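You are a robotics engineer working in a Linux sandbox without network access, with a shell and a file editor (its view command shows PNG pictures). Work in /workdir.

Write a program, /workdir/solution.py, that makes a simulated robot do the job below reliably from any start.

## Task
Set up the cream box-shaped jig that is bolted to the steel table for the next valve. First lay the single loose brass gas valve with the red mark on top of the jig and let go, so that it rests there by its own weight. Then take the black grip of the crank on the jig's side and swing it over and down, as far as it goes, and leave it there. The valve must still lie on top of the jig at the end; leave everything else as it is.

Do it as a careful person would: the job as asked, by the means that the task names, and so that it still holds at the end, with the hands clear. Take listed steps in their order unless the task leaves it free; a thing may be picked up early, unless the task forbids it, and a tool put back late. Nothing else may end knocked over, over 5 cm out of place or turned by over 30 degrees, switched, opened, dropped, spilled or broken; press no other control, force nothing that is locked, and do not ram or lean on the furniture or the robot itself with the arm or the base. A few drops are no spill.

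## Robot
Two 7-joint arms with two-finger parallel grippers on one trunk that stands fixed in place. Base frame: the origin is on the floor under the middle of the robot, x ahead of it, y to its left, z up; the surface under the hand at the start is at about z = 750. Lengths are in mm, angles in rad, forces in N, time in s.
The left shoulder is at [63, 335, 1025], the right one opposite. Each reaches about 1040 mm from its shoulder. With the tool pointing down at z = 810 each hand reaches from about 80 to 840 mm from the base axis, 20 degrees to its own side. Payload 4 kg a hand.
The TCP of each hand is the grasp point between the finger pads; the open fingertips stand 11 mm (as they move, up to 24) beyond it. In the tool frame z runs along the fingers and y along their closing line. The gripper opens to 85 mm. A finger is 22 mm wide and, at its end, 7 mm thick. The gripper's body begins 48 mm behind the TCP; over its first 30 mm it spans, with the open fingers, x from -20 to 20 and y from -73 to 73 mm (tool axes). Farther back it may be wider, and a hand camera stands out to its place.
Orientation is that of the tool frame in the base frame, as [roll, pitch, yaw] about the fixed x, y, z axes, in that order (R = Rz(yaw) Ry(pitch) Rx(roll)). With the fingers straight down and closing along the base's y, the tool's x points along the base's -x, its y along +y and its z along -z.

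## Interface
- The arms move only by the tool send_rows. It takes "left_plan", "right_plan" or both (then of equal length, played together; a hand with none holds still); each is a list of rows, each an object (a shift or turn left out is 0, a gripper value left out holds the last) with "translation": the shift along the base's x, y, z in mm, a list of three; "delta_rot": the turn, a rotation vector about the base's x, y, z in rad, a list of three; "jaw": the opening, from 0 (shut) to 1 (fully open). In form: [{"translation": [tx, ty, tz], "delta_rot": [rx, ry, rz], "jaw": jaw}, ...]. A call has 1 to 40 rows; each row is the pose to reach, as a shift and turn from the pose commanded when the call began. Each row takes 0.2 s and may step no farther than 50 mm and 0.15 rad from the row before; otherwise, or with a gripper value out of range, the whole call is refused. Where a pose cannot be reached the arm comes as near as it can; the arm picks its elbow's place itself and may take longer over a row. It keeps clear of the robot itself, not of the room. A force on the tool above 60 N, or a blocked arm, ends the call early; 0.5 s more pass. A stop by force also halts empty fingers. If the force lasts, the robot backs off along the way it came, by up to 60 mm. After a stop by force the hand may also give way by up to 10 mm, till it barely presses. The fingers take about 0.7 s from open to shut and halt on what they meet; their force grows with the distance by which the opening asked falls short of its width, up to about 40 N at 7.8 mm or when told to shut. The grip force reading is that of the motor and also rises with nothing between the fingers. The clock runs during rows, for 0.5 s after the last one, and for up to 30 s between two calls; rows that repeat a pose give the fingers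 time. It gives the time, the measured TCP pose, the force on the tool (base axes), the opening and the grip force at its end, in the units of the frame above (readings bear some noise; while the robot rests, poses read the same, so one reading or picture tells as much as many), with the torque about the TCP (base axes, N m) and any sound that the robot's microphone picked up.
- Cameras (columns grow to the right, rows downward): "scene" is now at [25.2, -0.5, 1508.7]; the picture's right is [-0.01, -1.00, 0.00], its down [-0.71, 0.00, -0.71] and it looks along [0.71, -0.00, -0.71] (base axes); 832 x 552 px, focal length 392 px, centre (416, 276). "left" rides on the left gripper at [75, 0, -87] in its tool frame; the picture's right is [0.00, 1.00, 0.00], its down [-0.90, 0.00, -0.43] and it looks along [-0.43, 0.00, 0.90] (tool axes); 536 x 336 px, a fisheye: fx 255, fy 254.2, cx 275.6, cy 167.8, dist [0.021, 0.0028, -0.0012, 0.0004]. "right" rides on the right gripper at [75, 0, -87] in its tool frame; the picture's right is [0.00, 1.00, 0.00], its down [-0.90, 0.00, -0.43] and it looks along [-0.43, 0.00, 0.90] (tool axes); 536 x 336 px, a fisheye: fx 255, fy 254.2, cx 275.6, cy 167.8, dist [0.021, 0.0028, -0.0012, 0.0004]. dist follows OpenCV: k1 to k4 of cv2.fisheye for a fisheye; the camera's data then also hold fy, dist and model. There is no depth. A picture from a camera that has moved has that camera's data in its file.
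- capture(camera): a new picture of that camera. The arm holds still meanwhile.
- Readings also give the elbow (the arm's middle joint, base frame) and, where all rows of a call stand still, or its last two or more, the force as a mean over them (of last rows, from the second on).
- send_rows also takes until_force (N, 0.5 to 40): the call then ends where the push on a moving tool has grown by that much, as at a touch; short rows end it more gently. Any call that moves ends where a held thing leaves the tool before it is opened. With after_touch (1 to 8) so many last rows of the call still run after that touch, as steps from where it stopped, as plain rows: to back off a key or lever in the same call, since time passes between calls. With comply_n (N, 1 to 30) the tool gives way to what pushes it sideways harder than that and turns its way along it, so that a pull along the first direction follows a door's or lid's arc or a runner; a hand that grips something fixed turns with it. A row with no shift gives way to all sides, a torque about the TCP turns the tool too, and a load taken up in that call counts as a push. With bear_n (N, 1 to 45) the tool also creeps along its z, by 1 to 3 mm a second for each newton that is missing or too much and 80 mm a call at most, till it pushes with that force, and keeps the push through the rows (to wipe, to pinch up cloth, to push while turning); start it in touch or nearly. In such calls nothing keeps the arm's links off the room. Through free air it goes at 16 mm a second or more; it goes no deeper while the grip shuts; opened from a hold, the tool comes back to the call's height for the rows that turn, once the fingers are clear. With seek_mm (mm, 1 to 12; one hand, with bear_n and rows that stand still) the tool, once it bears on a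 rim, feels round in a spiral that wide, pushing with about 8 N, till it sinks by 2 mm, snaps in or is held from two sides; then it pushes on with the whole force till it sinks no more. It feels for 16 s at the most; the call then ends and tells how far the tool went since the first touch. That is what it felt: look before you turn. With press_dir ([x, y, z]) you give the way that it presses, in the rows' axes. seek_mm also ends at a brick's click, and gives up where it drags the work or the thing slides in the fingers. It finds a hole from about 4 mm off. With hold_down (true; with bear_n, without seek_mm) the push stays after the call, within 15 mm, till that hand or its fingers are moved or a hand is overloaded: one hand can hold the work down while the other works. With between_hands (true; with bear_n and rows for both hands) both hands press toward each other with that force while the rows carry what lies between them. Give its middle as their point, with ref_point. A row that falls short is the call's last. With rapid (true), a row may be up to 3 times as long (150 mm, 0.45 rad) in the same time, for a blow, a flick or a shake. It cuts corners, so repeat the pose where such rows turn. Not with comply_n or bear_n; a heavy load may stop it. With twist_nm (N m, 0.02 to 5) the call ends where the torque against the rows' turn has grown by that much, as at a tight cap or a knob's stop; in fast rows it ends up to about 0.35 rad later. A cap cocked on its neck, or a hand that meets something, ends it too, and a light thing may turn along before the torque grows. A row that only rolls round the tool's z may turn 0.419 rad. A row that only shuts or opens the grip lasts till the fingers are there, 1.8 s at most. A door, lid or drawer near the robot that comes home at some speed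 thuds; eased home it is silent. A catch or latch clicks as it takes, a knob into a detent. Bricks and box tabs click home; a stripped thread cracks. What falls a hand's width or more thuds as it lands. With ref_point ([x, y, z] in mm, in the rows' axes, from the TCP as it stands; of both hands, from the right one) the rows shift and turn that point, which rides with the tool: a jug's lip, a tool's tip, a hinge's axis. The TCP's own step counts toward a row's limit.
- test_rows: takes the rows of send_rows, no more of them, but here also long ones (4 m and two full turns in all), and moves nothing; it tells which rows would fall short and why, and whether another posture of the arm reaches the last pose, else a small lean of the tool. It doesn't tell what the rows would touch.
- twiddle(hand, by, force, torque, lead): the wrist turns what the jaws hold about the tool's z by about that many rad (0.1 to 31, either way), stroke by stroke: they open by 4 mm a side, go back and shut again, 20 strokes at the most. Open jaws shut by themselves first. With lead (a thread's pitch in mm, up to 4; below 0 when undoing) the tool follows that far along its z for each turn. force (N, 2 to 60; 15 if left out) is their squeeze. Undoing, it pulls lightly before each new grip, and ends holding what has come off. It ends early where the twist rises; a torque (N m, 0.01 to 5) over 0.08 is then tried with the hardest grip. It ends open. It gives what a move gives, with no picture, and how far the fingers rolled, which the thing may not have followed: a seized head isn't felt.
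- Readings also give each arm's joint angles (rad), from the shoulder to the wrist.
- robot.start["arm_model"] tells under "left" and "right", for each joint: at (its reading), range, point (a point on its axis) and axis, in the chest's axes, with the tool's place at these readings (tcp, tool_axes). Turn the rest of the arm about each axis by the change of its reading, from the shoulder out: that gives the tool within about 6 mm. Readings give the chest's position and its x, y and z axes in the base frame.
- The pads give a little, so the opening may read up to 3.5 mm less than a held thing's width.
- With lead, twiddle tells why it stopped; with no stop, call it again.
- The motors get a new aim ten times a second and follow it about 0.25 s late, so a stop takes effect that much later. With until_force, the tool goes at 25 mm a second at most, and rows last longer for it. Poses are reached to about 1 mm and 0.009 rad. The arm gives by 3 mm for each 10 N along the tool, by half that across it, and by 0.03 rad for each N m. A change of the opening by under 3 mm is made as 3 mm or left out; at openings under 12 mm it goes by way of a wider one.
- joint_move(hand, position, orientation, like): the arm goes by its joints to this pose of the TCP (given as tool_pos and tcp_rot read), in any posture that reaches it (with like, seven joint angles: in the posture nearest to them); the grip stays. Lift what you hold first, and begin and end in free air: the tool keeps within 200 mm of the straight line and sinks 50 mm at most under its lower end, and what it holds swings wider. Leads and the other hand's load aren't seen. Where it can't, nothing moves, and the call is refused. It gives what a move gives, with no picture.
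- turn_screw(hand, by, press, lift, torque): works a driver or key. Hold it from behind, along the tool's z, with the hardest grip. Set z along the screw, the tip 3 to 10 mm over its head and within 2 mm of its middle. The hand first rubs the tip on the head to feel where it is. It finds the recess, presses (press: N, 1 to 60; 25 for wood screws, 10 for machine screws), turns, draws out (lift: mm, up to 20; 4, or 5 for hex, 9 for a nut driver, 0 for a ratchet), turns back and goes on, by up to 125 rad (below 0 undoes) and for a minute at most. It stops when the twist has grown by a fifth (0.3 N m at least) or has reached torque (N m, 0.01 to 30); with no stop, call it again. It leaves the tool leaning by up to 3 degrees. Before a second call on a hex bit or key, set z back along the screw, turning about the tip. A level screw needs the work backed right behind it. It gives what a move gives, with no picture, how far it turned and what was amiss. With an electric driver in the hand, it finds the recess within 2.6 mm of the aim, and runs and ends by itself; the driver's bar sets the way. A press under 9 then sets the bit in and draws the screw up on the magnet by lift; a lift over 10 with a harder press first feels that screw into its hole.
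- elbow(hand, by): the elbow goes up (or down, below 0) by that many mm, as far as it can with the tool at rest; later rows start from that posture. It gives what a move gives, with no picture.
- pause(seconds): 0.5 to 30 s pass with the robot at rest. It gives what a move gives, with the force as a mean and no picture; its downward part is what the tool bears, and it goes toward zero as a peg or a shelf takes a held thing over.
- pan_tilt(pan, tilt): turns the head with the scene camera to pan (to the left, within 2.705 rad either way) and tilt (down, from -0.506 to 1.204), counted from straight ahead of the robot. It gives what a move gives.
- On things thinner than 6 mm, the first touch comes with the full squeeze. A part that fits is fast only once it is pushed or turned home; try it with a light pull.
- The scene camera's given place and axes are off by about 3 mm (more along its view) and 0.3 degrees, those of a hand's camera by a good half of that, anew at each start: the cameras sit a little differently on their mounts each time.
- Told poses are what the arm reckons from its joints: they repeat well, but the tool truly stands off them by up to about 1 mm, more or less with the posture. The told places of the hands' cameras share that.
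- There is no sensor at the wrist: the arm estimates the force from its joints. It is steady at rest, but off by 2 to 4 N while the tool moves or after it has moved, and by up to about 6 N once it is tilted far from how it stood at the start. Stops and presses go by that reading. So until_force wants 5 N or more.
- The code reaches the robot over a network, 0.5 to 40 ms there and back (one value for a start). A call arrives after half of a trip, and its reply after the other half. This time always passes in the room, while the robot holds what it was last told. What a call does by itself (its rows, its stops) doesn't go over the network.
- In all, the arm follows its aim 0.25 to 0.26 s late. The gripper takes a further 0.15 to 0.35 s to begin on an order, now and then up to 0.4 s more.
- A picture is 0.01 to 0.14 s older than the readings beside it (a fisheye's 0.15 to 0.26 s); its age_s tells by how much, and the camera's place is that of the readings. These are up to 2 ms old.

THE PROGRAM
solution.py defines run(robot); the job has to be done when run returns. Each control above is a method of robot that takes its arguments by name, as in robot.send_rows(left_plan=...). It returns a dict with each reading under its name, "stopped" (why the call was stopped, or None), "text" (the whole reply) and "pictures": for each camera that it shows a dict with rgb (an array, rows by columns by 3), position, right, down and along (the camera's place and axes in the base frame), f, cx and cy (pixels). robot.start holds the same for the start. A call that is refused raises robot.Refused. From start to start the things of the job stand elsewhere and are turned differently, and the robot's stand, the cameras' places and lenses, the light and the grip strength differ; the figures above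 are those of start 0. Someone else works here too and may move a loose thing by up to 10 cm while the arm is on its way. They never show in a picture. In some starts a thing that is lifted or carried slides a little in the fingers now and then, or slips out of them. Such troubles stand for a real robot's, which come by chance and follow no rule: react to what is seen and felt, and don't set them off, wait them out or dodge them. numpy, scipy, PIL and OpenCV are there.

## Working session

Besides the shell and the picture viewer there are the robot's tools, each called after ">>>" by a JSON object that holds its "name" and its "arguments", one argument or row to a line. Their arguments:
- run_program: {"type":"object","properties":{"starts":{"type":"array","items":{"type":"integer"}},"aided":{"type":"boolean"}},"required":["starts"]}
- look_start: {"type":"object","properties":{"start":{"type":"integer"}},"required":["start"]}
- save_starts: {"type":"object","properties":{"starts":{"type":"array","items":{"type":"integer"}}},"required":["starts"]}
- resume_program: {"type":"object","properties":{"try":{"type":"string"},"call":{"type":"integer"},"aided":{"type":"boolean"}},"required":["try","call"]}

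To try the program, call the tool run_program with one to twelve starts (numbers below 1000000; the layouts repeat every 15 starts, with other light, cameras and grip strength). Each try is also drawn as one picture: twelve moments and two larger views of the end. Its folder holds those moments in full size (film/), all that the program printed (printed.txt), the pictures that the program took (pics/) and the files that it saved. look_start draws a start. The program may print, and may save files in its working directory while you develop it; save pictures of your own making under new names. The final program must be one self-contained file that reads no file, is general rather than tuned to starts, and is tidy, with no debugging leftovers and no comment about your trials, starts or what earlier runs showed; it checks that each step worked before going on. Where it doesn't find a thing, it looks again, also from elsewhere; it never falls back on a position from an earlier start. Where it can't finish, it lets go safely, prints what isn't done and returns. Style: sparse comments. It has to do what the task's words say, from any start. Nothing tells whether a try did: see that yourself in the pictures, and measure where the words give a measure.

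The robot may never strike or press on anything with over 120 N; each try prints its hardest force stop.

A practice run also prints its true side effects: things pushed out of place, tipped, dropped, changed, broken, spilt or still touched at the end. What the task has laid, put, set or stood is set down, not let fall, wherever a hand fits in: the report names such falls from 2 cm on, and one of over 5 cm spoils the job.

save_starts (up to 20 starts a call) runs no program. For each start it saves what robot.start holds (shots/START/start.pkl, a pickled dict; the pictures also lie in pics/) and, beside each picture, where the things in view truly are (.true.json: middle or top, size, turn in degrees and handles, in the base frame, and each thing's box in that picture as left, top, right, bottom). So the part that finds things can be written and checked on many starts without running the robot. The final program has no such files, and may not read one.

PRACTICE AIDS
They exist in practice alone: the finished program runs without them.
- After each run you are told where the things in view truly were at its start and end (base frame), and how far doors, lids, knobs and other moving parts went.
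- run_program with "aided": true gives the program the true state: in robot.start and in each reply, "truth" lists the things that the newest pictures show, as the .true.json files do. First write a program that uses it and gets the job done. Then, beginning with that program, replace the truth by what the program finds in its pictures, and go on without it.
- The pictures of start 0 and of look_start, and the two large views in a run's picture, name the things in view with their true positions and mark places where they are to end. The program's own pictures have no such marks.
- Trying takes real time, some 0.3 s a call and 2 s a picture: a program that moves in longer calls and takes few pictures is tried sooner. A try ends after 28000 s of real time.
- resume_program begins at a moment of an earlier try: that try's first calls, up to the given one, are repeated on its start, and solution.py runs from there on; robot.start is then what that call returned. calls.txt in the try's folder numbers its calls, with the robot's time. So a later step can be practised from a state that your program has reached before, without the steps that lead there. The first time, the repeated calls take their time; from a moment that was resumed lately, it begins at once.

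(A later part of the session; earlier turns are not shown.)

```bash
cd /workdir; sh() { sed 's/ C-0.0//; s/ F \[[^]]*\]//; s/send_ //' | cut -c1-250; }; echo ---5; sed -n '14,70p' runs/007_start5/log.txt | grep -v 'travel True\|capture right\|plan_grasp' | sh | head -30; echo ---12; sed -n '17,30p' runs/007_start12/log.txt | sh
```

```text
---5
  > upright_valve ([ 491.9  -228.03  763.  ], -1.462)
12 21.6 3 [495.0, -253.2, 807.1] w 44.5 0.0 q [-0.7, 1.0, -0.9, 1.8, 0.3, 0.7, 1.5]  V[495.0, -225.0, 763.0] -83.0 t0
13 23.7 8 [492.7, -236.0, 777.4] w 44.5 0.1 q [-0.7, 1.0, -0.9, 1.8, 0.3, 0.6, 1.5]  V[495.0, -225.0, 763.0] -83.0 t0
  > upright_valve ([ 492.65 -228.74  763.  ], -1.440)
16 26.0 1 [492.9, -236.2, 777.9] w 24.0 30.9 q [-0.7, 1.0, -0.9, 1.8, 0.3, 0.6, 1.5]  V[492.0, -225.0, 763.0] -84.0 t0
18 29.1 8 [496.0, -266.4, 829.6] w 24.0 31.2 q [-0.8, 0.9, -0.9, 1.8, 0.3, 0.8, 1.5]  V[495.0, -255.0, 815.0] -84.0 t0
  > take_valve 0.524
19 31.1 25 [503.4, -243.5, 915.2] w 0.0 23.0 q [-0.7, 0.6, -0.9, 1.9, 0.1, 0.7, 1.2]  V[504.0, -232.0, 765.0] -99.0 t0 heard: thud stopped in row 8 (right hand): the held thing left the tool; the commanded pose is now the measured one
  > travel False
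  > lay_valve False
20 34.2 13 [359.3, -625.2, 1105.3] w 0.0 23.3 q [-1.3, 0.3, -0.7, 1.4, 0.2, 1.5, 1.4]  V[504.0, -232.0, 763.0] -99.0 t0
22 capture scene  V[504.0, -232.0, 763.0] -99.0 t0
23 38.8 13 [485.3, -229.2, 892.9] w 85.1 0.1 q [0.1, 0.3, -0.1, 2.3, 0.4, 0.1, -0.3]  V[504.0, -232.0, 763.0] -99.0 t0
  > upright_valve ([ 502.43 -234.06  763.  ], -1.730)
  > find_valve ([ 502.43 -234.06  763.  ], -1.730)
26 43.6 16 [495.8, -271.9, 829.7] w 44.2 0.1 q [-0.9, 1.0, -1.2, 1.9, 0.6, 0.7, 1.0]  V[504.0, -232.0, 763.0] -99.0 t0
  > upright_valve ([ 500.17 -234.32  763.  ], -1.727)
29 45.8 3 [495.4, -259.0, 807.7] w 44.2 0.0 q [-0.9, 1.0, -1.1, 1.9, 0.7, 0.6, 1.0]  V[504.0, -232.0, 763.0] -99.0 t0
30 48.0 8 [498.3, -241.9, 777.5] w 44.2 0.0 q [-0.8, 1.1, -1.0, 1.9, 0.7, 0.5, 0.9]  V[504.0, -232.0, 763.0] -99.0 t0
  > upright_valve ([ 500.88 -235.22  763.  ], -1.711)
33 50.3 1 [498.5, -242.3, 777.9] w 24.0 30.8 q [-0.8, 1.1, -1.0, 1.9, 0.7, 0.5, 0.9]  V[500.0, -231.0, 763.0] -99.0 t0
35 53.4 8 [494.2, -272.3, 830.1] w 24.0 31.4 q [-0.9, 1.0, -1.2, 1.9, 0.6, 0.7, 1.0]  V[496.0, -261.0, 815.0] -99.0 t0
  > take_valve 0.524
36 55.0 25 [501.4, -247.1, 896.4] w 0.0 25.0 q [-0.9, 0.8, -1.2, 2.0, 0.5, 0.6, 0.7]  V[552.0, -248.0, 763.0] -129.0 t90 stopped in row 6 (right hand): the held thing left the tool; the commanded pose is now the measured one
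  > travel False
  > lay_valve False
37 58.2 13 [359.7, -625.4, 1105.1] w 0.0 24.8 q [-1.5, 0.5, -1.3, 1.3, 0.5, 1.6, 1.1]  V[551.0, -249.0, 762.0] -129.0 t90
39 capture scene  V[551.0, -249.0, 762.0] -129.0 t90
  > find_valve None
40 60.1 1 [359.9, -625.1, 1104.9] w 0.0 24.9 q [-1.5, 0.5, -1.3, 1.3, 0.5, 1.6, 1.1]  V[551.0, -249.0, 762.0] -129.0 t90
---12
12 19.1 2 [396.1, -164.9, 829.3] w 44.5 0.0 q [1.6, 0.7, 1.1, 2.4, -1.0, 0.2, -0.1]  V[440.0, -180.0, 763.0] 161.0 t0
  > travel True
14 capture right  V[440.0, -180.0, 763.0] 161.0 t0
  > upright_valve ([ 433.34 -178.41  763.  ], 2.785)
  > plan_grasp ([ 425.48 -175.48  777.53   -0.18   -0.49   -3.5 ], 0.524)
15 21.4 3 [409.5, -168.8, 808.2] w 44.5 0.0 q [1.4, 0.7, 0.8, 2.4, -1.1, 0.0, -0.1]  V[440.0, -180.0, 763.0] 161.0 t0
16 23.5 8 [425.6, -174.7, 777.2] w 44.5 0.0 q [1.1, 0.7, 0.5, 2.4, -1.0, -0.2, -0.1]  V[440.0, -180.0, 763.0] 161.0 t0
18 capture right  V[440.0, -180.0, 763.0] 161.0 t0
  > upright_valve ([ 433.16 -178.27  763.  ], 2.788)
19 25.9 1 [425.6, -174.7, 777.5] w 24.0 37.8 q [1.1, 0.7, 0.5, 2.4, -1.0, -0.2, -0.1]  V[440.0, -180.0, 763.0] 160.0 t0
21 29.1 8 [396.7, -165.3, 829.5] w 24.0 38.1 q [1.6, 0.7, 1.1, 2.4, -1.0, 0.2, -0.1]  V[411.0, -170.0, 815.0] 160.0 t0
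  > take_valve 0.524
22 34.8 25 [483.3, 2.3, 1037.0] w 24.0 38.0 q [3.0, -0.3, 2.2, 1.8, 0.3, 0.7, -0.1]  V[494.0, 14.0, 1016.0] -133.0 t1
23 36.6 12 [524.8, 81.4, 1037.3] w 24.0 37.9 q [3.1, -0.9, 1.6, 1.5, 1.2, 1.1, -0.7]  V[535.0, 93.0, 1017.0] -133.0 t1 right hand out of reach, approached as far as the arm can: row 4 (row 4: joint 1 at its end (1 is at the shoul
```

```bash
cd /workdir; sh() { sed 's/ C-0.0//; s/ F \[[^]]*\]//; s/send_ //' | cut -c1-230; }; sed -n '3,70p' runs/007_start9/log.txt | grep -v 'travel True\|find_valve\|_jig' | sh | head -44
```

```text
5 capture scene  V[810.0, -128.0, 763.0] -168.0 t0
6 14.1 20 [803.5, -138.5, 892.7] w 85.1 0.1 q [-0.2, 1.0, -0.5, 1.2, -0.2, 0.4, 0.9]  V[810.0, -128.0, 763.0] -168.0 t0
8 capture right  V[810.0, -128.0, 763.0] -168.0 t0
  > upright_valve ([ 804.35 -128.34  763.  ], -2.905)
  > plan_grasp ([ 793.1  -131.05  776.79    0.16   -0.68   -2.9 ], 0.698)
9 18.9 16 [756.2, -139.3, 822.9] w 44.0 0.1 q [0.3, 0.9, 0.0, 1.6, -0.6, 0.0, 0.6]  V[830.0, -172.0, 763.0] -163.0 t0
11 capture right  V[836.0, -183.0, 763.0] -161.0 t0
  > upright_valve ([ 830.59 -184.96  763.  ], -2.832)
  > plan_grasp ([ 822.6  -187.52  777.53    0.16   -0.5    -2.83], 0.524)
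12 22.5 10 [793.9, -196.3, 829.6] w 44.0 0.1 q [0.3, 0.9, 0.2, 1.3, -0.6, 0.5, 0.6]  V[836.0, -183.0, 763.0] -161.0 t0
14 capture right  V[836.0, -183.0, 763.0] -161.0 t0
  > upright_valve ([ 830.82 -184.54  763.  ], -2.808)
  > plan_grasp ([ 822.89 -187.28  777.53    0.17   -0.49   -2.81], 0.524)
15 24.7 3 [806.8, -193.3, 807.4] w 44.0 0.0 q [0.2, 1.0, 0.2, 1.2, -0.6, 0.5, 0.6]  V[836.0, -183.0, 763.0] -161.0 t0
16 26.8 8 [822.3, -187.5, 777.0] w 44.0 0.0 q [0.2, 1.1, 0.2, 1.1, -0.6, 0.5, 0.6]  V[836.0, -183.0, 763.0] -161.0 t0
18 capture right  V[836.0, -183.0, 763.0] -161.0 t0
  > upright_valve ([ 830.84 -184.91  763.  ], -2.821)
19 29.1 1 [822.5, -187.6, 777.4] w 24.0 35.7 q [0.2, 1.1, 0.2, 1.1, -0.6, 0.5, 0.6]  V[835.0, -183.0, 763.0] -161.0 t0
21 32.3 8 [794.3, -196.9, 829.2] w 0.0 28.7 q [0.2, 0.9, 0.2, 1.3, -0.5, 0.5, 0.6]  V[823.0, -201.0, 765.0] 145.0 t10 stopped in row 8 (right hand): the held thing left the tool; the commanded pose is now the measured one
22 33.8 1 [794.4, -197.3, 829.5] w 44.5 0.0 q [0.2, 0.9, 0.2, 1.3, -0.5, 0.5, 0.6]  V[823.0, -201.0, 765.0] 145.0 t10
24 35.5 1 [794.4, -197.2, 829.5] w 44.5 0.1 q [0.2, 0.9, 0.2, 1.3, -0.5, 0.5, 0.6]  V[823.0, -201.0, 765.0] 145.0 t10
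  > take_valve None
25 40.6 19 [357.9, -624.7, 1104.4] w 44.5 0.0 q [-0.5, 0.3, 0.4, 1.4, -0.1, 1.5, 1.7]  V[823.0, -201.0, 765.0] 145.0 t10
27 capture scene  V[823.0, -201.0, 765.0] 145.0 t10
28 46.8 19 [813.6, -202.6, 893.7] w 84.8 0.0 q [0.3, 0.9, 0.3, 1.1, -0.4, 0.7, 0.2]  V[823.0, -201.0, 765.0] 145.0 t10
30 capture right  V[823.0, -201.0, 765.0] 145.0 t10
  > upright_valve ([ 819.43 -197.07  763.  ], 2.462)
  > plan_grasp ([ 813.16 -195.03  779.75   -0.12   -0.36   -3.85], 0.349)
31 50.5 11 [792.0, -188.2, 836.2] w 44.0 0.1 q [0.5, 1.1, 0.7, 1.0, -0.5, 0.9, -0.7]  V[823.0, -201.0, 765.0] 145.0 t10
33 capture right  V[823.0, -201.0, 765.0] 145.0 t10
  > upright_valve ([ 820.02 -197.45  763.  ], 2.523)
  > plan_grasp ([ 810.68 -193.7   779.79   -0.2    -0.5    -3.8 ], 0.524)
34 52.7 2 [781.6, -182.7, 831.2] w 44.0 0.0 q [0.7, 1.0, 0.7, 1.2, -0.4, 0.6, -0.8]  V[823.0, -201.0, 765.0] 145.0 t10
36 capture right  V[823.0, -201.0, 765.0] 145.0 t10
  > upright_valve ([ 820.23 -197.9   763.  ], 2.530)
  > plan_grasp ([ 817.12 -195.71  777.19   -0.15   -0.21   -3.75], 0.262)
37 57.2 10 [804.0, -186.1, 836.3] w 44.0 0.0 q [0.4, 1.2, 0.6, 0.5, -0.4, 1.3, -0.8]  V[823.0, -201.0, 765.0] 145.0 t10
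39 capture right  V[823.0, -201.0, 765.0] 145.0 t10
  > upright_valve ([ 818.48 -198.42  763.  ], 2.182)
  > plan_grasp ([ 814.04 -196.1   779.45   -0.14   -0.26   -4.12], 0.262)
40 60.3 4 [798.4, -186.9, 836.4] w 44.0 0.0 q [0.5, 1.2, 0.7, 0.7, -0.5, 1.1, -1.1]  V[823.0, -201.0, 765.0] 145.0 t10
42 capture right  V[823.0, -201.0, 765.0] 145.0 t10
  > upright_valve ([ 819.98 -197.43  763.  ], 2.528)
  > plan_grasp ([ 816.88 -195.24  777.19   -0.15   -0.21   -3.76], 0.262)
```

```bash
cd /workdir && cat build.sh && cat src/a_model.py src/b_vision.py
```

```text
#!/bin/bash
cd /workdir
cat src/a_model.py src/b_vision.py src/c_motion.py src/d_job.py > solution.py
if [ -n "$1" ]; then
cat >> solution.py <<X
DEV_FUNCS=[n for n in ('find_jig','fit_jig','upright_valve','tumbled_valve','find_crank','plan_grasp') if n in globals()]
DEV_METHODS=[n for n in ('find_valve','take_valve','lay_valve','inspect_top','stroke','swing_crank','travel','valve_on_top') if hasattr(Job,n)]
X
cat src/z_dev.py >> solution.py
[ -n "$2" ] && cat $2 >> solution.py
fi
python3 -m py_compile solution.py
"""Lay the red-marked valve on the jig, then swing the jig's crank over to its stop."""
import itertools

import cv2
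import numpy as np
from scipy import ndimage
from scipy.optimize import minimize
from scipy.spatial.transform import Rotation

UP = np.array([0.0, 0.0, 1.0])
FINGERS_DOWN = np.diag([-1.0, 1.0, -1.0])
TABLE = 750.0

# Jig frame: origin in the middle of the top plate, x toward the dark pad, y along the crank's axis.
TOP = TABLE + 205.0
PLATE = np.array([165.0, 105.0])
PLATE_THICKNESS = 8.0
PAD = ((28.0, -43.0), (160.0, 77.0))
PIVOT = np.array([61.0, -118.0, -105.0])
GRIP_FROM_PIVOT = np.array([-85.0, -56.0, 140.0])
GRIP_ENDS = (-30.0, 50.0)
GRIP_RADIUS = 11.0
SPOTS = ((-35.0, 0.0), (-50.0, -20.0), (-70.0, -35.0), (-95.0, -45.0))

# Valve: lengths along its axis from the middle of the body, toward the nozzle.
VALVE_HEIGHT = 26.0
MARK_AT, PORT_AT = -9.5, 5.0
VALVE_ENDS = (-45.0, 30.0)

HAND_LENGTH = 310.0
WRIST_RANGE = (275.0, 720.0)
FULL_OPENING = 85.0
VALVE_OPENING = 44.0
CRANK_OPENING = 64.0


class Stuck(Exception):
    """A step cannot be finished."""


def turn(vector):
    return Rotation.from_rotvec(vector).as_matrix()


def heading(angle):
    return np.array([np.cos(angle), np.sin(angle), 0.0])


def azimuth(vector):
    return np.arctan2(vector[1], vector[0])


def wrap(angle):
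    return (angle + np.pi) % (2 * np.pi) - np.pi


def leaning(direction, lean):
    """Tool axes with the fingers leaning from straight down toward a heading, camera on top."""
    x = heading(direction) * np.cos(lean) + UP * np.sin(lean)
    z = heading(direction) * np.sin(lean) - UP * np.cos(lean)
    return np.column_stack([x, np.cross(z, x), z])


# A pose is [x, y, z, lean about x, lean about y, yaw]; the yaw is unwrapped, as the wrist's is.
def pose_of(position, axes, yaw_near):
    normal = np.cross(-UP, axes[:, 2])
    sine = np.linalg.norm(normal)
    lean = normal / max(sine, 1e-9) * np.arctan2(sine, -axes[2, 2])
    yaw = azimuth((turn(-lean) @ axes @ FINGERS_DOWN)[:, 0])
    return np.r_[position, lean[:2], yaw_near + wrap(yaw - yaw_near)]


def axes_of(pose):
    zero = np.zeros(pose.shape[:-1] + (1,))
    lean = turn(np.concatenate([pose[..., 3:5], zero], -1))
    return lean @ turn(pose[..., 5:] * UP) @ FINGERS_DOWN


def shifted(pose, shift):
    return pose + np.r_[shift, 0, 0, 0]


def backed(pose, distance):
    return shifted(pose, -distance * axes_of(pose)[:, 2])


def between(corners, step=30.0, swing=0.11):
    """Poses along straight legs, without the first corner."""
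    legs = []
    for a, b in zip(corners, corners[1:]):
        d = b - a
        count = max(np.linalg.norm(d[:3]) / step, (np.linalg.norm(d[3:5]) + abs(d[5])) / swing)
        legs.append(np.linspace(a, b, int(count) + 2)[1:])
    return np.vstack(legs)


def segment_distance(points, a, b):
    t = np.clip((points - a) @ (b - a) / ((b - a) @ (b - a)), 0, 1)
    return np.linalg.norm(points - a - t[..., None] * (b - a), axis=-1)


class Jig:
    def __init__(self, x, y, yaw, crank=0.0):
        self.origin, self.yaw, self.crank = np.array([x, y, TOP]), yaw, crank
        self.axes = turn(UP * yaw)
        self.ahead, self.left = self.axes[:, 0], self.axes[:, 1]

    def at(self, local):
        return self.origin + np.asarray(local, float) @ self.axes.T

    def local(self, points):
        return (points - self.origin) @ self.axes

    def covers(self, point, margin=0.0):
        return bool(np.all(np.abs(self.local(point)[:2]) < PLATE - margin))

    def grip(self, angle):
        return self.at(PIVOT + turn([0, angle, 0]) @ GRIP_FROM_PIVOT)

    def crank_angle_at(self, point):
        arm = self.local(point) - PIVOT
        return np.arctan2(arm[0], arm[2]) - np.arctan2(GRIP_FROM_PIVOT[0], GRIP_FROM_PIVOT[2])

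    def distance(self, points):
        local = self.local(points)
        over = np.concatenate([np.abs(local[..., :2]) - PLATE, local[..., 2:] - 10], -1)
        box = np.linalg.norm(np.maximum(over, 0), axis=-1)
        tip, root = (self.grip(self.crank) + end * self.left for end in GRIP_ENDS)
        grip = segment_distance(points, tip, root) - GRIP_RADIUS
        arm = segment_distance(points, root, self.at(PIVOT)) - 20
        return np.minimum(box, np.minimum(grip, arm))


class View:
    """A white-balanced picture with its camera."""

    def __init__(self, picture, gain):
        self.picture = picture
        self.position = np.array(picture["position"], float)
        self.axes = np.column_stack([picture[name] for name in ("right", "down", "along")])
        self.centre = np.array([picture["cx"], picture["cy"]])
        self.focal = np.array([picture["f"], picture.get("fy", picture["f"])])
        self.rgb = (picture["rgb"] * gain).astype(np.float32)
        red, green, blue = self.rgb.transpose(2, 0, 1)
        self.grey = self.rgb.mean(2)
        self.redness = (red - green - np.abs(green - blue)) / (red + 25)
        self.yellow = np.minimum(red, green) - blue - np.maximum(red - 1.25 * green, 0)

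    def project(self, points):
        local = (points - self.position) @ self.axes
        radius = np.linalg.norm(local[..., :2], axis=-1) + 1e-9
        angle = np.arctan2(radius, local[..., 2])
        if self.picture.get("model") == "fisheye":
            bent = angle * np.polyval([*self.picture["dist"][::-1], 1], angle ** 2)
        else:
            bent = np.tan(np.minimum(angle, 1.5))
        return self.centre + self.focal * local[..., :2] * (bent / radius)[..., None]

    def sample(self, image, points):
        """The image's values at a two-dimensional array of points; NaN outside the picture."""
        pixels = self.project(points).astype(np.float32)
        return cv2.remap(image, pixels[..., 0], pixels[..., 1], cv2.INTER_LINEAR,
                         borderValue=(np.nan,) * 3)


def white_balance(picture):
    """Channel gains that make the steel, which fills most of the picture, grey."""
    pixels = picture["rgb"].reshape(-1, 3).astype(float)
    pixels = pixels[(pixels.min(1) > 70) & (pixels.max(1) < 240)]
    if len(pixels) < 500:
        return np.ones(3)
    return 1 / np.median(pixels / pixels.mean(1, keepdims=True), axis=0)


def plane(middle, half_size, pitch):
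    """A level grid of points; rows run along y and columns along x."""
    half_x, half_y = np.broadcast_to(half_size, 2)
    x, y = np.meshgrid(np.arange(-half_x, half_x + 0.1, pitch), np.arange(-half_y, half_y + 0.1, pitch))
    return np.stack([x, y, np.zeros_like(x)], -1) + middle


def on_pad(local):
    return np.all((local[..., :2] > PAD[0]) & (local[..., :2] < PAD[1]), -1)


def find_jig(view):
    """Match the cream plate, with its dark pad, over the whole workplace."""
    grid = plane([700, 100, TOP], (520, 680), 5)
    cream = np.nan_to_num(view.sample(view.yellow, grid))
    cream = np.clip(cream, 0, max(np.percentile(cream, 98.5), 10))
    patch = plane([0, 0, 0], 220, 5)
    best = (0.0, None)
    for yaw in np.radians(range(0, 360, 4)):
        local = patch @ turn(UP * yaw)
        template = np.all(np.abs(local[..., :2]) < PLATE, -1) & ~on_pad(local)
        match = cv2.matchTemplate(cream, template.astype(np.float32), cv2.TM_CCOEFF_NORMED)
        _, score, _, (column, row) = cv2.minMaxLoc(match)
        if score > best[0]:
            best = (score, Jig(*grid[row + len(patch) // 2, column + len(patch) // 2, :2], wrap(yaw)))
    return fit_jig(view, best[1]) if best[0] > 0.55 else None


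def fit_jig(view, jig):
    """Refine the jig's place on the plate's outline; None if no outline is there."""
    along = np.linspace(-0.93, 0.93, 40)
    edges = [(np.c_[along * PLATE[0], np.full(40, side * PLATE[1])], (0, side)) for side in (-1, 1)]
    edges += [(np.c_[np.full(40, side * PLATE[0]), along * PLATE[1]], (side, 0)) for side in (-1, 1)]
    points = np.vstack([edge for edge, _ in edges])
    normals = np.repeat([normal for _, normal in edges], 40, axis=0)
    bare = ~on_pad(points - 12 * normals)
    points, normals = (np.c_[array, np.zeros(len(array))][bare] for array in (points, normals))
    facing = np.sum((jig.local(view.position) - points) * normals, axis=1) > 0
    points[facing, 2] -= PLATE_THICKNESS
    level = np.nanmedian(view.sample(view.yellow, jig.at(plane([-60, 0, 0], 70, 5))))
    if not level > 8:
        return None
    cream = np.clip(view.yellow / level, 0.25, 0.75) * 2

    def misfit(params, band):
        trial = Jig(params[0], params[1], params[2] / 150)
        offsets = np.linspace(0.1, 1, 6)[:, None, None] * band * normals
        inside, outside = (view.sample(cream, trial.at(points + way * offsets)) for way in (-1, 1))
        return -np.nan_to_num(inside - outside).mean()

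    params = np.r_[jig.origin[:2], jig.yaw * 150]
    for band in (20, 6):
        simplex = params + np.vstack([np.zeros(3), np.eye(3) * band / 3])
        fit = minimize(misfit, params, args=(band,), method="Nelder-Mead",
                       options={"initial_simplex": simplex, "xatol": 0.05})
        params = fit.x
    return Jig(params[0], params[1], params[2] / 150, jig.crank) if fit.fun < -0.3 else None


def red_marks(view, middle, half_size, pitch):
    """The middles of red patches of about the mark's size in a level plane, reddest first."""
    grid = plane(middle, half_size, pitch)
    redness = np.nan_to_num(view.sample(view.redness, grid))
    labels, _ = ndimage.label(redness > 0.17)
    marks = []
    for label, box in enumerate(ndimage.find_objects(labels), 1):
        values = np.where(labels[box] == label, redness[box], 0)
        core = values > 0.55 * values.max()
        if 35 < core.sum() * pitch ** 2 < 450 and max(values.shape) * pitch < 45:
            marks.append((values.max(), grid[box][core].mean(0), grid[box][core]))
    return sorted(marks, key=lambda mark: -mark[0])


def upright_valve(view, near, radius):
    """The valve's middle and yaw from the red mark and the black port beside it, or None."""
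    for strength, mark, patch in red_marks(view, near + UP * VALVE_HEIGHT / 2, radius, 0.75):
        grid = plane(mark, 26, 0.5)
        bright = np.nan_to_num(view.sample(view.rgb, grid), nan=255).max(2)
        yaws = np.radians(np.arange(0, 360, 2.0))
        rim = np.array([heading(angle) for angle in np.radians(range(0, 360, 30))])
        ports = mark + (PORT_AT - MARK_AT) * np.array([heading(yaw) for yaw in yaws])
        inner, outer = (view.sample(view.rgb, ports[:, None] + size * rim).max(2) for size in (3.5, 7.5))
        contrast = np.nan_to_num((np.percentile(outer, 25, axis=1) - inner.mean(1)) / outer.mean(1))
        if strength > 0.3 and contrast.max() > 0.15:
            weights = np.maximum(contrast - 0.5 * contrast.max(), 0)
            yaw = np.angle(weights @ np.exp(1j * yaws))
            return mark - MARK_AT * heading(yaw) - UP * VALVE_HEIGHT / 2, yaw
    return None


def find_crank(view, jig):
    """The crank's angle at which the black grip stands out best, or None."""
    angles = np.radians(np.arange(-15, 125, 0.25))
    grips = np.array([jig.grip(angle) for angle in angles])
    across = np.cross(grips - view.position, jig.left)
    across /= np.linalg.norm(across, axis=1, keepdims=True)
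    lines = grips[:, None] + np.linspace(-22, 22, 12)[:, None] * jig.left

    def shade(offset):
        return np.log(view.sample(view.grey, lines + offset * across[:, None]) + 15)

    inside = np.mean([shade(offset) for offset in (-8, -4, 0, 4, 8)], axis=0)
    sides = [np.median((shade(13 * side) + shade(16 * side)) / 2 - inside, axis=1) for side in (-1, 1)]
    score = np.nan_to_num(np.minimum(*sides) + 0.25 * np.add(*sides))
    return angles[score.argmax()] if score.max() > 0.4 else None
```

```bash
cd /workdir && cat src/c_motion.py src/d_job.py src/z_dev.py
```

```text
def hand_spheres(opening, holding):
    """Rows of [x, y, z, radius] in the tool frame that cover the hand, its camera and its load."""
    half = opening / 2
    spheres = [(0, 0, z, 44) for z in (-100, -150, -200, -250)]
    spheres += [(0, 0, -HAND_LENGTH, 54), (78, 0, -98, 30)]
    for side in (-1, 1):
        spheres += [(0, side * (half + 3), 10, 14), (0, side * (half + 8), -14, 16),
                    (0, side * (half + 14), -38, 21), (0, side * 45, -62, 28),
                    (55, side * 28, -155, 28)]
        if holding:
            spheres.append((side * 28, 0, 15, 26))
    return np.array(spheres, float)


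class Arm:
    def __init__(self, robot, side):
        self.robot, self.side, self.state = robot, side, robot.start
        chest = np.array(robot.start["chest position"]), np.array(robot.start["chest axes"])
        self.shoulder = chest[0] + robot.start["arm_model"][side]["point"][1] @ chest[1]
        self.aim = self.measured()

    def read(self, name):
        return self.state[f"{self.side}_{name}"]

    def bearing(self, position):
        return azimuth(position - self.shoulder)

    def pose(self, position, axes):
        """The pose whose yaw lies within the wrist's range."""
        return pose_of(position, axes, self.bearing(position) - np.pi)

    def measured(self):
        position, joints = np.array(self.read("tool_pos")), self.read("joint angles")
        axes = Rotation.from_euler("xyz", self.read("tcp_rot")).as_matrix()
        return pose_of(position, axes, self.bearing(position) - np.pi + joints[4] + joints[6])

    def wrist(self, poses):
        return poses[..., :3] - HAND_LENGTH * axes_of(poses)[..., 2]

    def stretch(self, poses):
        return np.linalg.norm(self.wrist(poses) - self.shoulder, axis=-1)

    def reaches(self, poses):
        stretch = self.stretch(poses)
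        return bool(np.all((stretch > WRIST_RANGE[0]) & (stretch < WRIST_RANGE[1])))

    def clearance(self, poses, jig, opening, holding=False):
        """The least distance of hand and forearm from the jig."""
        poses = np.atleast_2d(poses)
        spheres = hand_spheres(opening, holding)
        centres = poses[:, None, :3] + spheres[:, :3] @ axes_of(poses).transpose(0, 2, 1)
        wrist = self.wrist(poses)[:, None]
        forearm = wrist + (self.shoulder - wrist) * np.array([0.1, 0.2, 0.3])[:, None]
        return min((jig.distance(centres) - spheres[:, 3]).min(), jig.distance(forearm).min() - 55)

    def play(self, poses, opening=None, **options):
        """Send the poses as rows; False where a call was stopped."""
        jaw = {} if opening is None else {"jaw": opening / FULL_OPENING}
        for first in range(0, len(poses), 25):
            part, back = poses[first:first + 25], axes_of(self.aim).T
            rows = [{"translation": (pose[:3] - self.aim[:3]).tolist(),
                     "delta_rot": Rotation.from_matrix(axes_of(pose) @ back).as_rotvec().tolist(),
                     **jaw} for pose in part]
            self.state = self.robot.send_rows(**{f"{self.side}_plan": rows}, **options)
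            self.aim = self.measured() if self.state["stopped"] else part[-1]
            if self.state["stopped"]:
                return False
        return True

    def rest(self, seconds=0.5):
        self.state = self.robot.pause(seconds=seconds)

    def miss(self, pose):
        off = self.measured() - pose
        return np.linalg.norm(off[:3]) + 50 * np.linalg.norm(np.r_[off[3:5], wrap(off[5])])

    def move(self, *corners, opening=None, step=30.0, swing=0.11, **options):
        """Go through free air along straight legs; True once the hand stands at the last corner."""
        goal = corners[-1]
        for _ in range(2):
            if not self.play(between([self.aim, *corners], step, swing), opening, **options):
                return False
            if self.miss(goal) > 2.5:
                self.rest(0.7)
            if self.miss(goal) < 3.5:
                return True
            self.aim, corners = self.measured(), [goal]
        return self.miss(goal) < 8

    def set_opening(self, opening):
        self.play([self.aim], opening)
        self.rest()
        return self.read("gripper_width")

    def holds(self):
        return 14 < self.read("gripper_width") < 36 and self.read("finger_force") > 8

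    def route(self, start, goal, jig, opening, holding=False):
        """The corners of a short way that stays in reach and clear of the jig, or None."""
        hub = jig.at([-290, -270, 0])
        low, high = sorted((start, goal), key=lambda pose: pose[2])
        ways = [[goal]]
        for share, top in itertools.product((0, 0.3, 0.6, 1), (high[2], TOP + 100)):
            via = low[:2] + share * (hub[:2] - low[:2])
            way = [np.r_[via, low[2:]], np.r_[via, top, high[3:]]]
            ways.append((way if low is start else way[::-1]) + [goal])
        ends = self.clearance(np.array([start, goal]), jig, opening, holding)
        best, best_cost = None, np.inf
        for way in ways:
            poses = between([start, *way], 15)
            room = self.clearance(poses, jig, opening, holding)
            slack = max(self.stretch(start), WRIST_RANGE[1])
            stretch = self.stretch(poses)
            if room < min(ends - 2, 15) or stretch.max() > slack or stretch.min() < WRIST_RANGE[0]:
                continue
            cost = len(poses) + 3 * max(0, 40 - room)
            if cost < best_cost:
                best, best_cost = way, cost
        return best


def finger_reach(opening):
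    """How far the fingertips stand beyond the TCP."""
    return 24 - 13 * (opening / FULL_OPENING) ** 2


def grasp_pose(arm, valve, direction, lean, roll):
    """Pads on the valve's flanks, as low as the fingertips can go."""
    axes = turn(heading(direction) * roll) @ leaning(direction, lean)
    corners = np.array([(x, side * (opening / 2 + 7), finger_reach(opening))
                        for x in (-11, 11) for side in (-1, 1) for opening in (22, VALVE_OPENING)])
    height = 2.0 - VALVE_HEIGHT / 2 - (corners @ axes[2]).min()
    return arm.pose(valve + axes[:, 2] * height / axes[2, 2], axes)


def laying_pose(arm, jig, lean):
    """The pose that lays the valve flat, as near the plate's middle as the arm gets, and its rank."""
    for rank, spot in enumerate(SPOTS):
        middle = jig.at([*spot, VALVE_HEIGHT / 2])
        pose = grasp_pose(arm, middle, arm.bearing(middle), lean, 0.0)
        if arm.reaches(np.array([pose, shifted(pose, 55 * UP), backed(pose, 60)])):
            return pose, rank
    return None, len(SPOTS)


def plan_grasp(arm, jig, valve, yaw):
    """The best (grasp, lean) with which the valve can be both taken and laid on the jig."""
    options = []
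    for lean in np.radians([30, 25, 20, 15, 10, 35, 40, 45]):
        laying, rank = laying_pose(arm, jig, lean)
        if laying is None:
            continue
        for direction, roll in itertools.product((yaw, yaw + np.pi), np.radians(range(-24, 25, 4))):
            aside = abs(wrap(direction - arm.bearing(valve)))
            grasp = grasp_pose(arm, valve, direction, lean, roll)
            approach = np.array([backed(grasp, distance) for distance in (0, 30, 60)])
            if not arm.reaches(approach):
                continue
            room = arm.clearance(approach, jig, VALVE_OPENING)
            if room > 10:
                cost = 3 * abs(lean - 0.5) + 10 * abs(roll) + 0.3 * (rank + aside)
                cost += 0.15 * max(0, 28 - room) + 8 * max(0, aside - 2.7)
                options.append((cost, len(options), grasp, lean))
    return min(options)[2:] if options else None


class Job:
    def __init__(self, robot):
        self.robot, self.arm = robot, Arm(robot, "right")
        self.gains = {name: white_balance(picture) for name, picture in robot.start["pictures"].items()}
        self.jig = None
        self.pending = ["lay the valve on the jig", "swing the crank down"]

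    def look(self, camera="right"):
        self.arm.rest()
        return View(self.robot.capture(camera=camera)["pictures"][camera], self.gains[camera])

    def travel(self, goal, opening=None, holding=False):
        arm = self.arm
        width = max(arm.read("gripper_width"), opening or 0)
        way = arm.route(arm.aim, goal, self.jig, width, holding)
        return way is not None and arm.move(*way, opening=opening, step=24 if holding else 36)

    def stand_back(self):
        """Draw the working hand out of the head camera's view."""
        arm = self.arm
        pose = arm.pose(arm.shoulder + [300, -290, 80], leaning(np.pi / 4, 0.0))
        if self.jig is None or not self.travel(pose):
            arm.move(np.r_[arm.aim[:2], max(arm.aim[2], TOP + 100), arm.aim[3:]], pose)

    def survey(self):
        idle = Arm(self.robot, "left")
        idle.move(np.r_[idle.shoulder + [140, -135, 195], idle.aim[3:]])
        self.stand_back()
        for pan, tilt in ((0.0, 0.85), (0.35, 0.75), (-0.35, 0.75)):
            self.robot.pan_tilt(pan=pan, tilt=tilt)
            view = self.look("scene")
            self.jig = find_jig(view)
            if self.jig is not None:
                return view
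        raise Stuck("the jig was not found")

    def viewpoint(self, target):
        """A free pose from which the hand camera looks down on a point."""
        arm, best = self.arm, None
        for lean, aside, back, height in itertools.product(
                (0.5, 0.75, 0.2, 0.0), (0, 0.5, -0.5, 1.0), (20, 70, 120, 170), (130, 180)):
            direction = arm.bearing(target) + aside
            pose = arm.pose(target - back * heading(direction) + height * UP, leaning(direction, lean))
            cost = back / 50 + abs(aside) + 2 * abs(lean - 0.5) + height / 100
            if (best is None or cost < best[0]) and arm.reaches(pose) \
                    and arm.clearance(pose, self.jig, FULL_OPENING) > 35:
                best = cost, pose

    def see_valve(self, near, radius):
        return upright_valve(self.look(), near, radius)

    def find_valve(self, scene):
        marks = red_marks(scene, [640, -100, TABLE + VALVE_HEIGHT], (400, 560), 1.5)
        for _, mark, _ in marks[:3]:
            near = mark - UP * VALVE_HEIGHT / 2
            pose = self.viewpoint(near)
            if pose is not None and self.travel(pose, FULL_OPENING):
                found = self.see_valve(near, 150)
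                if found:
                    return found
        return None

    def take_valve(self, valve, yaw):
        """Close in on the valve, looking again on the way; the lean it is held with, or None."""
        arm = self.arm
        for _ in range(5):
            plan = plan_grasp(arm, self.jig, valve, yaw)
            if plan is None:
                raise Stuck("the valve lies where the hand cannot take it")
            grasp, lean = plan
            ready = backed(grasp, 60)
            if arm.miss(ready) < 14:
                break
            if not self.travel(ready, VALVE_OPENING):
                return None
            found = self.see_valve(valve, 130)
            if not found:
                return None
            valve, yaw = found
        else:
            return None
        arm.move(backed(grasp, 35), opening=VALVE_OPENING, step=12)
        if arm.move(grasp, step=5, until_force=12):
            found = self.see_valve(valve, 40)
            arm.set_opening(0)
        if arm.holds() and arm.move(shifted(grasp, 10 * UP), ready, step=10) and arm.holds():
            return lean
        arm.set_opening(VALVE_OPENING)
        arm.move(ready, step=12)
        return None

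    def lay_valve(self, lean):
        """Carry the held valve to the plate, lower it till it touches and let go."""
        arm = self.arm
        laying, _ = laying_pose(arm, self.jig, lean)
        if not (self.travel(shifted(laying, 55 * UP), holding=True) and arm.holds()):
            return False
        self.look()
        if not arm.move(shifted(laying, 28 * UP), step=10):
            return False
        for _ in range(2):
            arm.play(between([arm.aim, shifted(laying, -8 * UP)], 2.5), until_force=8)
            if arm.aim[2] < laying[2] + 4 or not arm.holds():
                break
        arm.set_opening(VALVE_OPENING)
        arm.move(backed(arm.aim, 60), step=10)
        return True

    def inspect_top(self):
        """From above the plate: refine the jig's place, read the crank and look for the valve."""
        arm, jig = self.arm, self.jig
        pose = arm.pose(jig.at([-100, -75, 130]), leaning(jig.yaw, 0.7))
        if not self.travel(pose, FULL_OPENING):
            raise Stuck("the hand cannot get above the jig")
        view = self.look()
        self.jig = fit_jig(view, jig) or jig
        angle = find_crank(view, self.jig)
        self.jig.crank = jig.crank if angle is None else angle
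        found = upright_valve(view, jig.at([0, 0, VALVE_HEIGHT / 2]), 190)
        return bool(found) and self.jig.covers(found[0], 15)

    def grip_pose(self, angle, pitch):
        """The pads above and below the crank's grip, the camera on the side away from the jig."""
        jig = self.jig
        z = jig.ahead * np.cos(pitch) - UP * np.sin(pitch)
        axes = np.column_stack([-jig.left, np.cross(z, -jig.left), z])
        return self.arm.pose(jig.grip(angle) - 3 * z, axes)

    def bend_wrist(self, upward):
        """Change posture beside the jig; bent upward, the wrist has room for the whole swing."""
        arm, jig = self.arm, self.jig
        free = jig.at([-190, -320, 150])
        postures = [(leaning(jig.yaw, 0.7), [0.0, 0.3, -0.5, 1.7, 0.1, 0.7, 0.0]),
                    (axes_of(self.grip_pose(0, 0.3)), [-0.2, 0.7, -1.0, 2.1, -0.5, -1.2, -0.5])]
        (before, _), (after, joints) = postures if upward else postures[::-1]
        if not self.travel(arm.pose(free, before), CRANK_OPENING):
            raise Stuck("the hand cannot get beside the jig")
        try:
            self.robot.joint_move(hand=arm.side, position=free.tolist(), like=joints,
                                  orientation=Rotation.from_matrix(after).as_euler("xyz").tolist())
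        except self.robot.Refused:
            return
        arm.rest()
        arm.aim = arm.measured()

    def stroke(self):
        """Turn the crank on, the hand turning with it; True if it met resistance."""
        arm, jig = self.arm, self.jig
        turns = np.radians(np.arange(0, 41, 1.25))
        poses = np.array([self.grip_pose(jig.crank + t, 0.1 + t) for t in turns])
        poses = poses[:np.argmax(np.r_[arm.stretch(poses) > WRIST_RANGE[1] - 8, True])]
        if len(poses) < 4 or not arm.move(poses[0], opening=CRANK_OPENING, step=12, swing=0.06):
            raise Stuck("the hand cannot follow the crank")
        arm.set_opening(0)
        if not arm.holds():
            raise Stuck("the crank's grip is not between the fingers")
        give = np.r_[(arm.measured() - poses[0])[:3], 0, 0, 0]
        free = arm.play(poses + give, until_force=20)
        reached = arm.measured() - give
        arm.aim = arm.aim if free else arm.measured()
        jig.crank = jig.crank_angle_at(reached[:3] + 3 * axes_of(reached)[:, 2])
        arm.set_opening(CRANK_OPENING)
        return not free

    def swing_crank(self):
        """Stroke by stroke, until a fresh grip gets the crank no farther."""
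        arm, jig = self.arm, self.jig
        self.bend_wrist(upward=True)
        if not self.travel(backed(self.grip_pose(jig.crank, 0.1), 90)):
            raise Stuck("the hand cannot get to the crank")
        self.look()
        for _ in range(9):
            before = jig.crank
            if self.stroke() and jig.crank - before < np.radians(2.5):
                break
        else:
            raise Stuck("the crank's stop was not reached")
        arm.move(backed(arm.aim, 90), step=15)
        seen = find_crank(self.look(), jig)
        self.bend_wrist(upward=False)
        return seen

    def run(self):
        scene = self.survey()
        for _ in range(5):
            found = self.find_valve(scene)
            lean = found and self.take_valve(*found)
            if lean and self.lay_valve(lean) and self.inspect_top():
                break
            self.stand_back()
            scene = self.look("scene")
        else:
            raise Stuck("the valve was not brought onto the jig")
        self.swing_crank()
        self.inspect_top()
        self.stand_back()


def run(robot):
    job = Job(robot)
    try:
        job.run()
    except (Stuck, robot.Refused) as trouble:
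        print(f"Not done: {trouble}")


# ---- development tracing
import json as _json
_cnt=[0]; _log=[]
def _fmt(x):
    if isinstance(x,Jig): return f'Jig({x.origin[0]:.1f},{x.origin[1]:.1f},{np.degrees(x.yaw):.2f},c{np.degrees(x.crank):.1f})'
    if isinstance(x,np.ndarray): return np.array2string(x,precision=2,suppress_small=True,max_line_width=200)
    if isinstance(x,(tuple,list)): return '('+', '.join(_fmt(y) for y in x)+')'
    if isinstance(x,float): return f'{x:.3f}'
    return str(x)[:40]
def _trace(owner,name):
    f=owner[name] if isinstance(owner,dict) else getattr(owner,name)
    def g(*a,**k):
        r=f(*a,**k); print('  >',name,_fmt(r)); return r
    if isinstance(owner,dict): owner[name]=g
    else: setattr(owner,name,g)
for _n in DEV_FUNCS: _trace(globals(),_n)
for _n in DEV_METHODS: _trace(Job,_n)
class _Spy:
    def __init__(s,r): s._r=r; s.start=r.start; s.Refused=r.Refused
    def __getattr__(s,n):
        def f(**k):
            r=getattr(s._r,n)(**k); _cnt[0]+=1
            T={t['name']:t for t in r.get('truth',[])}
            v=T.get('red-dot gas valve'); c=T.get('assembly jig crank')
            tr=(f" V{v['centre']} {v.get('yaw')} t{v.get('tilt')}" if v else '')+(f" C{c['now']}" if c else '')
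            if n=='capture':
                import pickle; pickle.dump(dict(pic=r['pictures'][k['camera']],cam=k['camera'],truth=T),open(f'cap{_cnt[0]:03d}.pkl','wb'))
                print(_cnt[0],'capture',k['camera'],tr)
            elif n in('send_rows','joint_move'):
                h='left' if 'left_plan' in k else 'right'
                extra=[l[:110] for l in r['text'].split('\n') if not l.startswith(('left','right_','right joints','time_s','chest','head'))]
                print(_cnt[0],r['time_s'],n[:5],len(k.get(h+'_plan',[])),r[h+'_tool_pos'],'F',r[h+'_force'],'w',r[h+'_gripper_width'],r[h+'_finger_force'],'q',np.round(r[h+'_joint angles'],1).tolist(),tr,*extra)
            return r
        return f
_run=run
def run(robot): _run(_Spy(robot))
_run2=run
def run(robot):
    import sys,io
    out=sys.stdout; sys.stdout=open('log.txt','w')
    try: _run2(robot)
    finally:
        sys.stdout.close(); sys.stdout=out
        L=open('log.txt').read().split('\n')
        print('\n'.join(l[:150] for l in L if l.startswith('Not') or 'False' in l and 'stroke' not in l or '> ' in l and 'None' in l))
```

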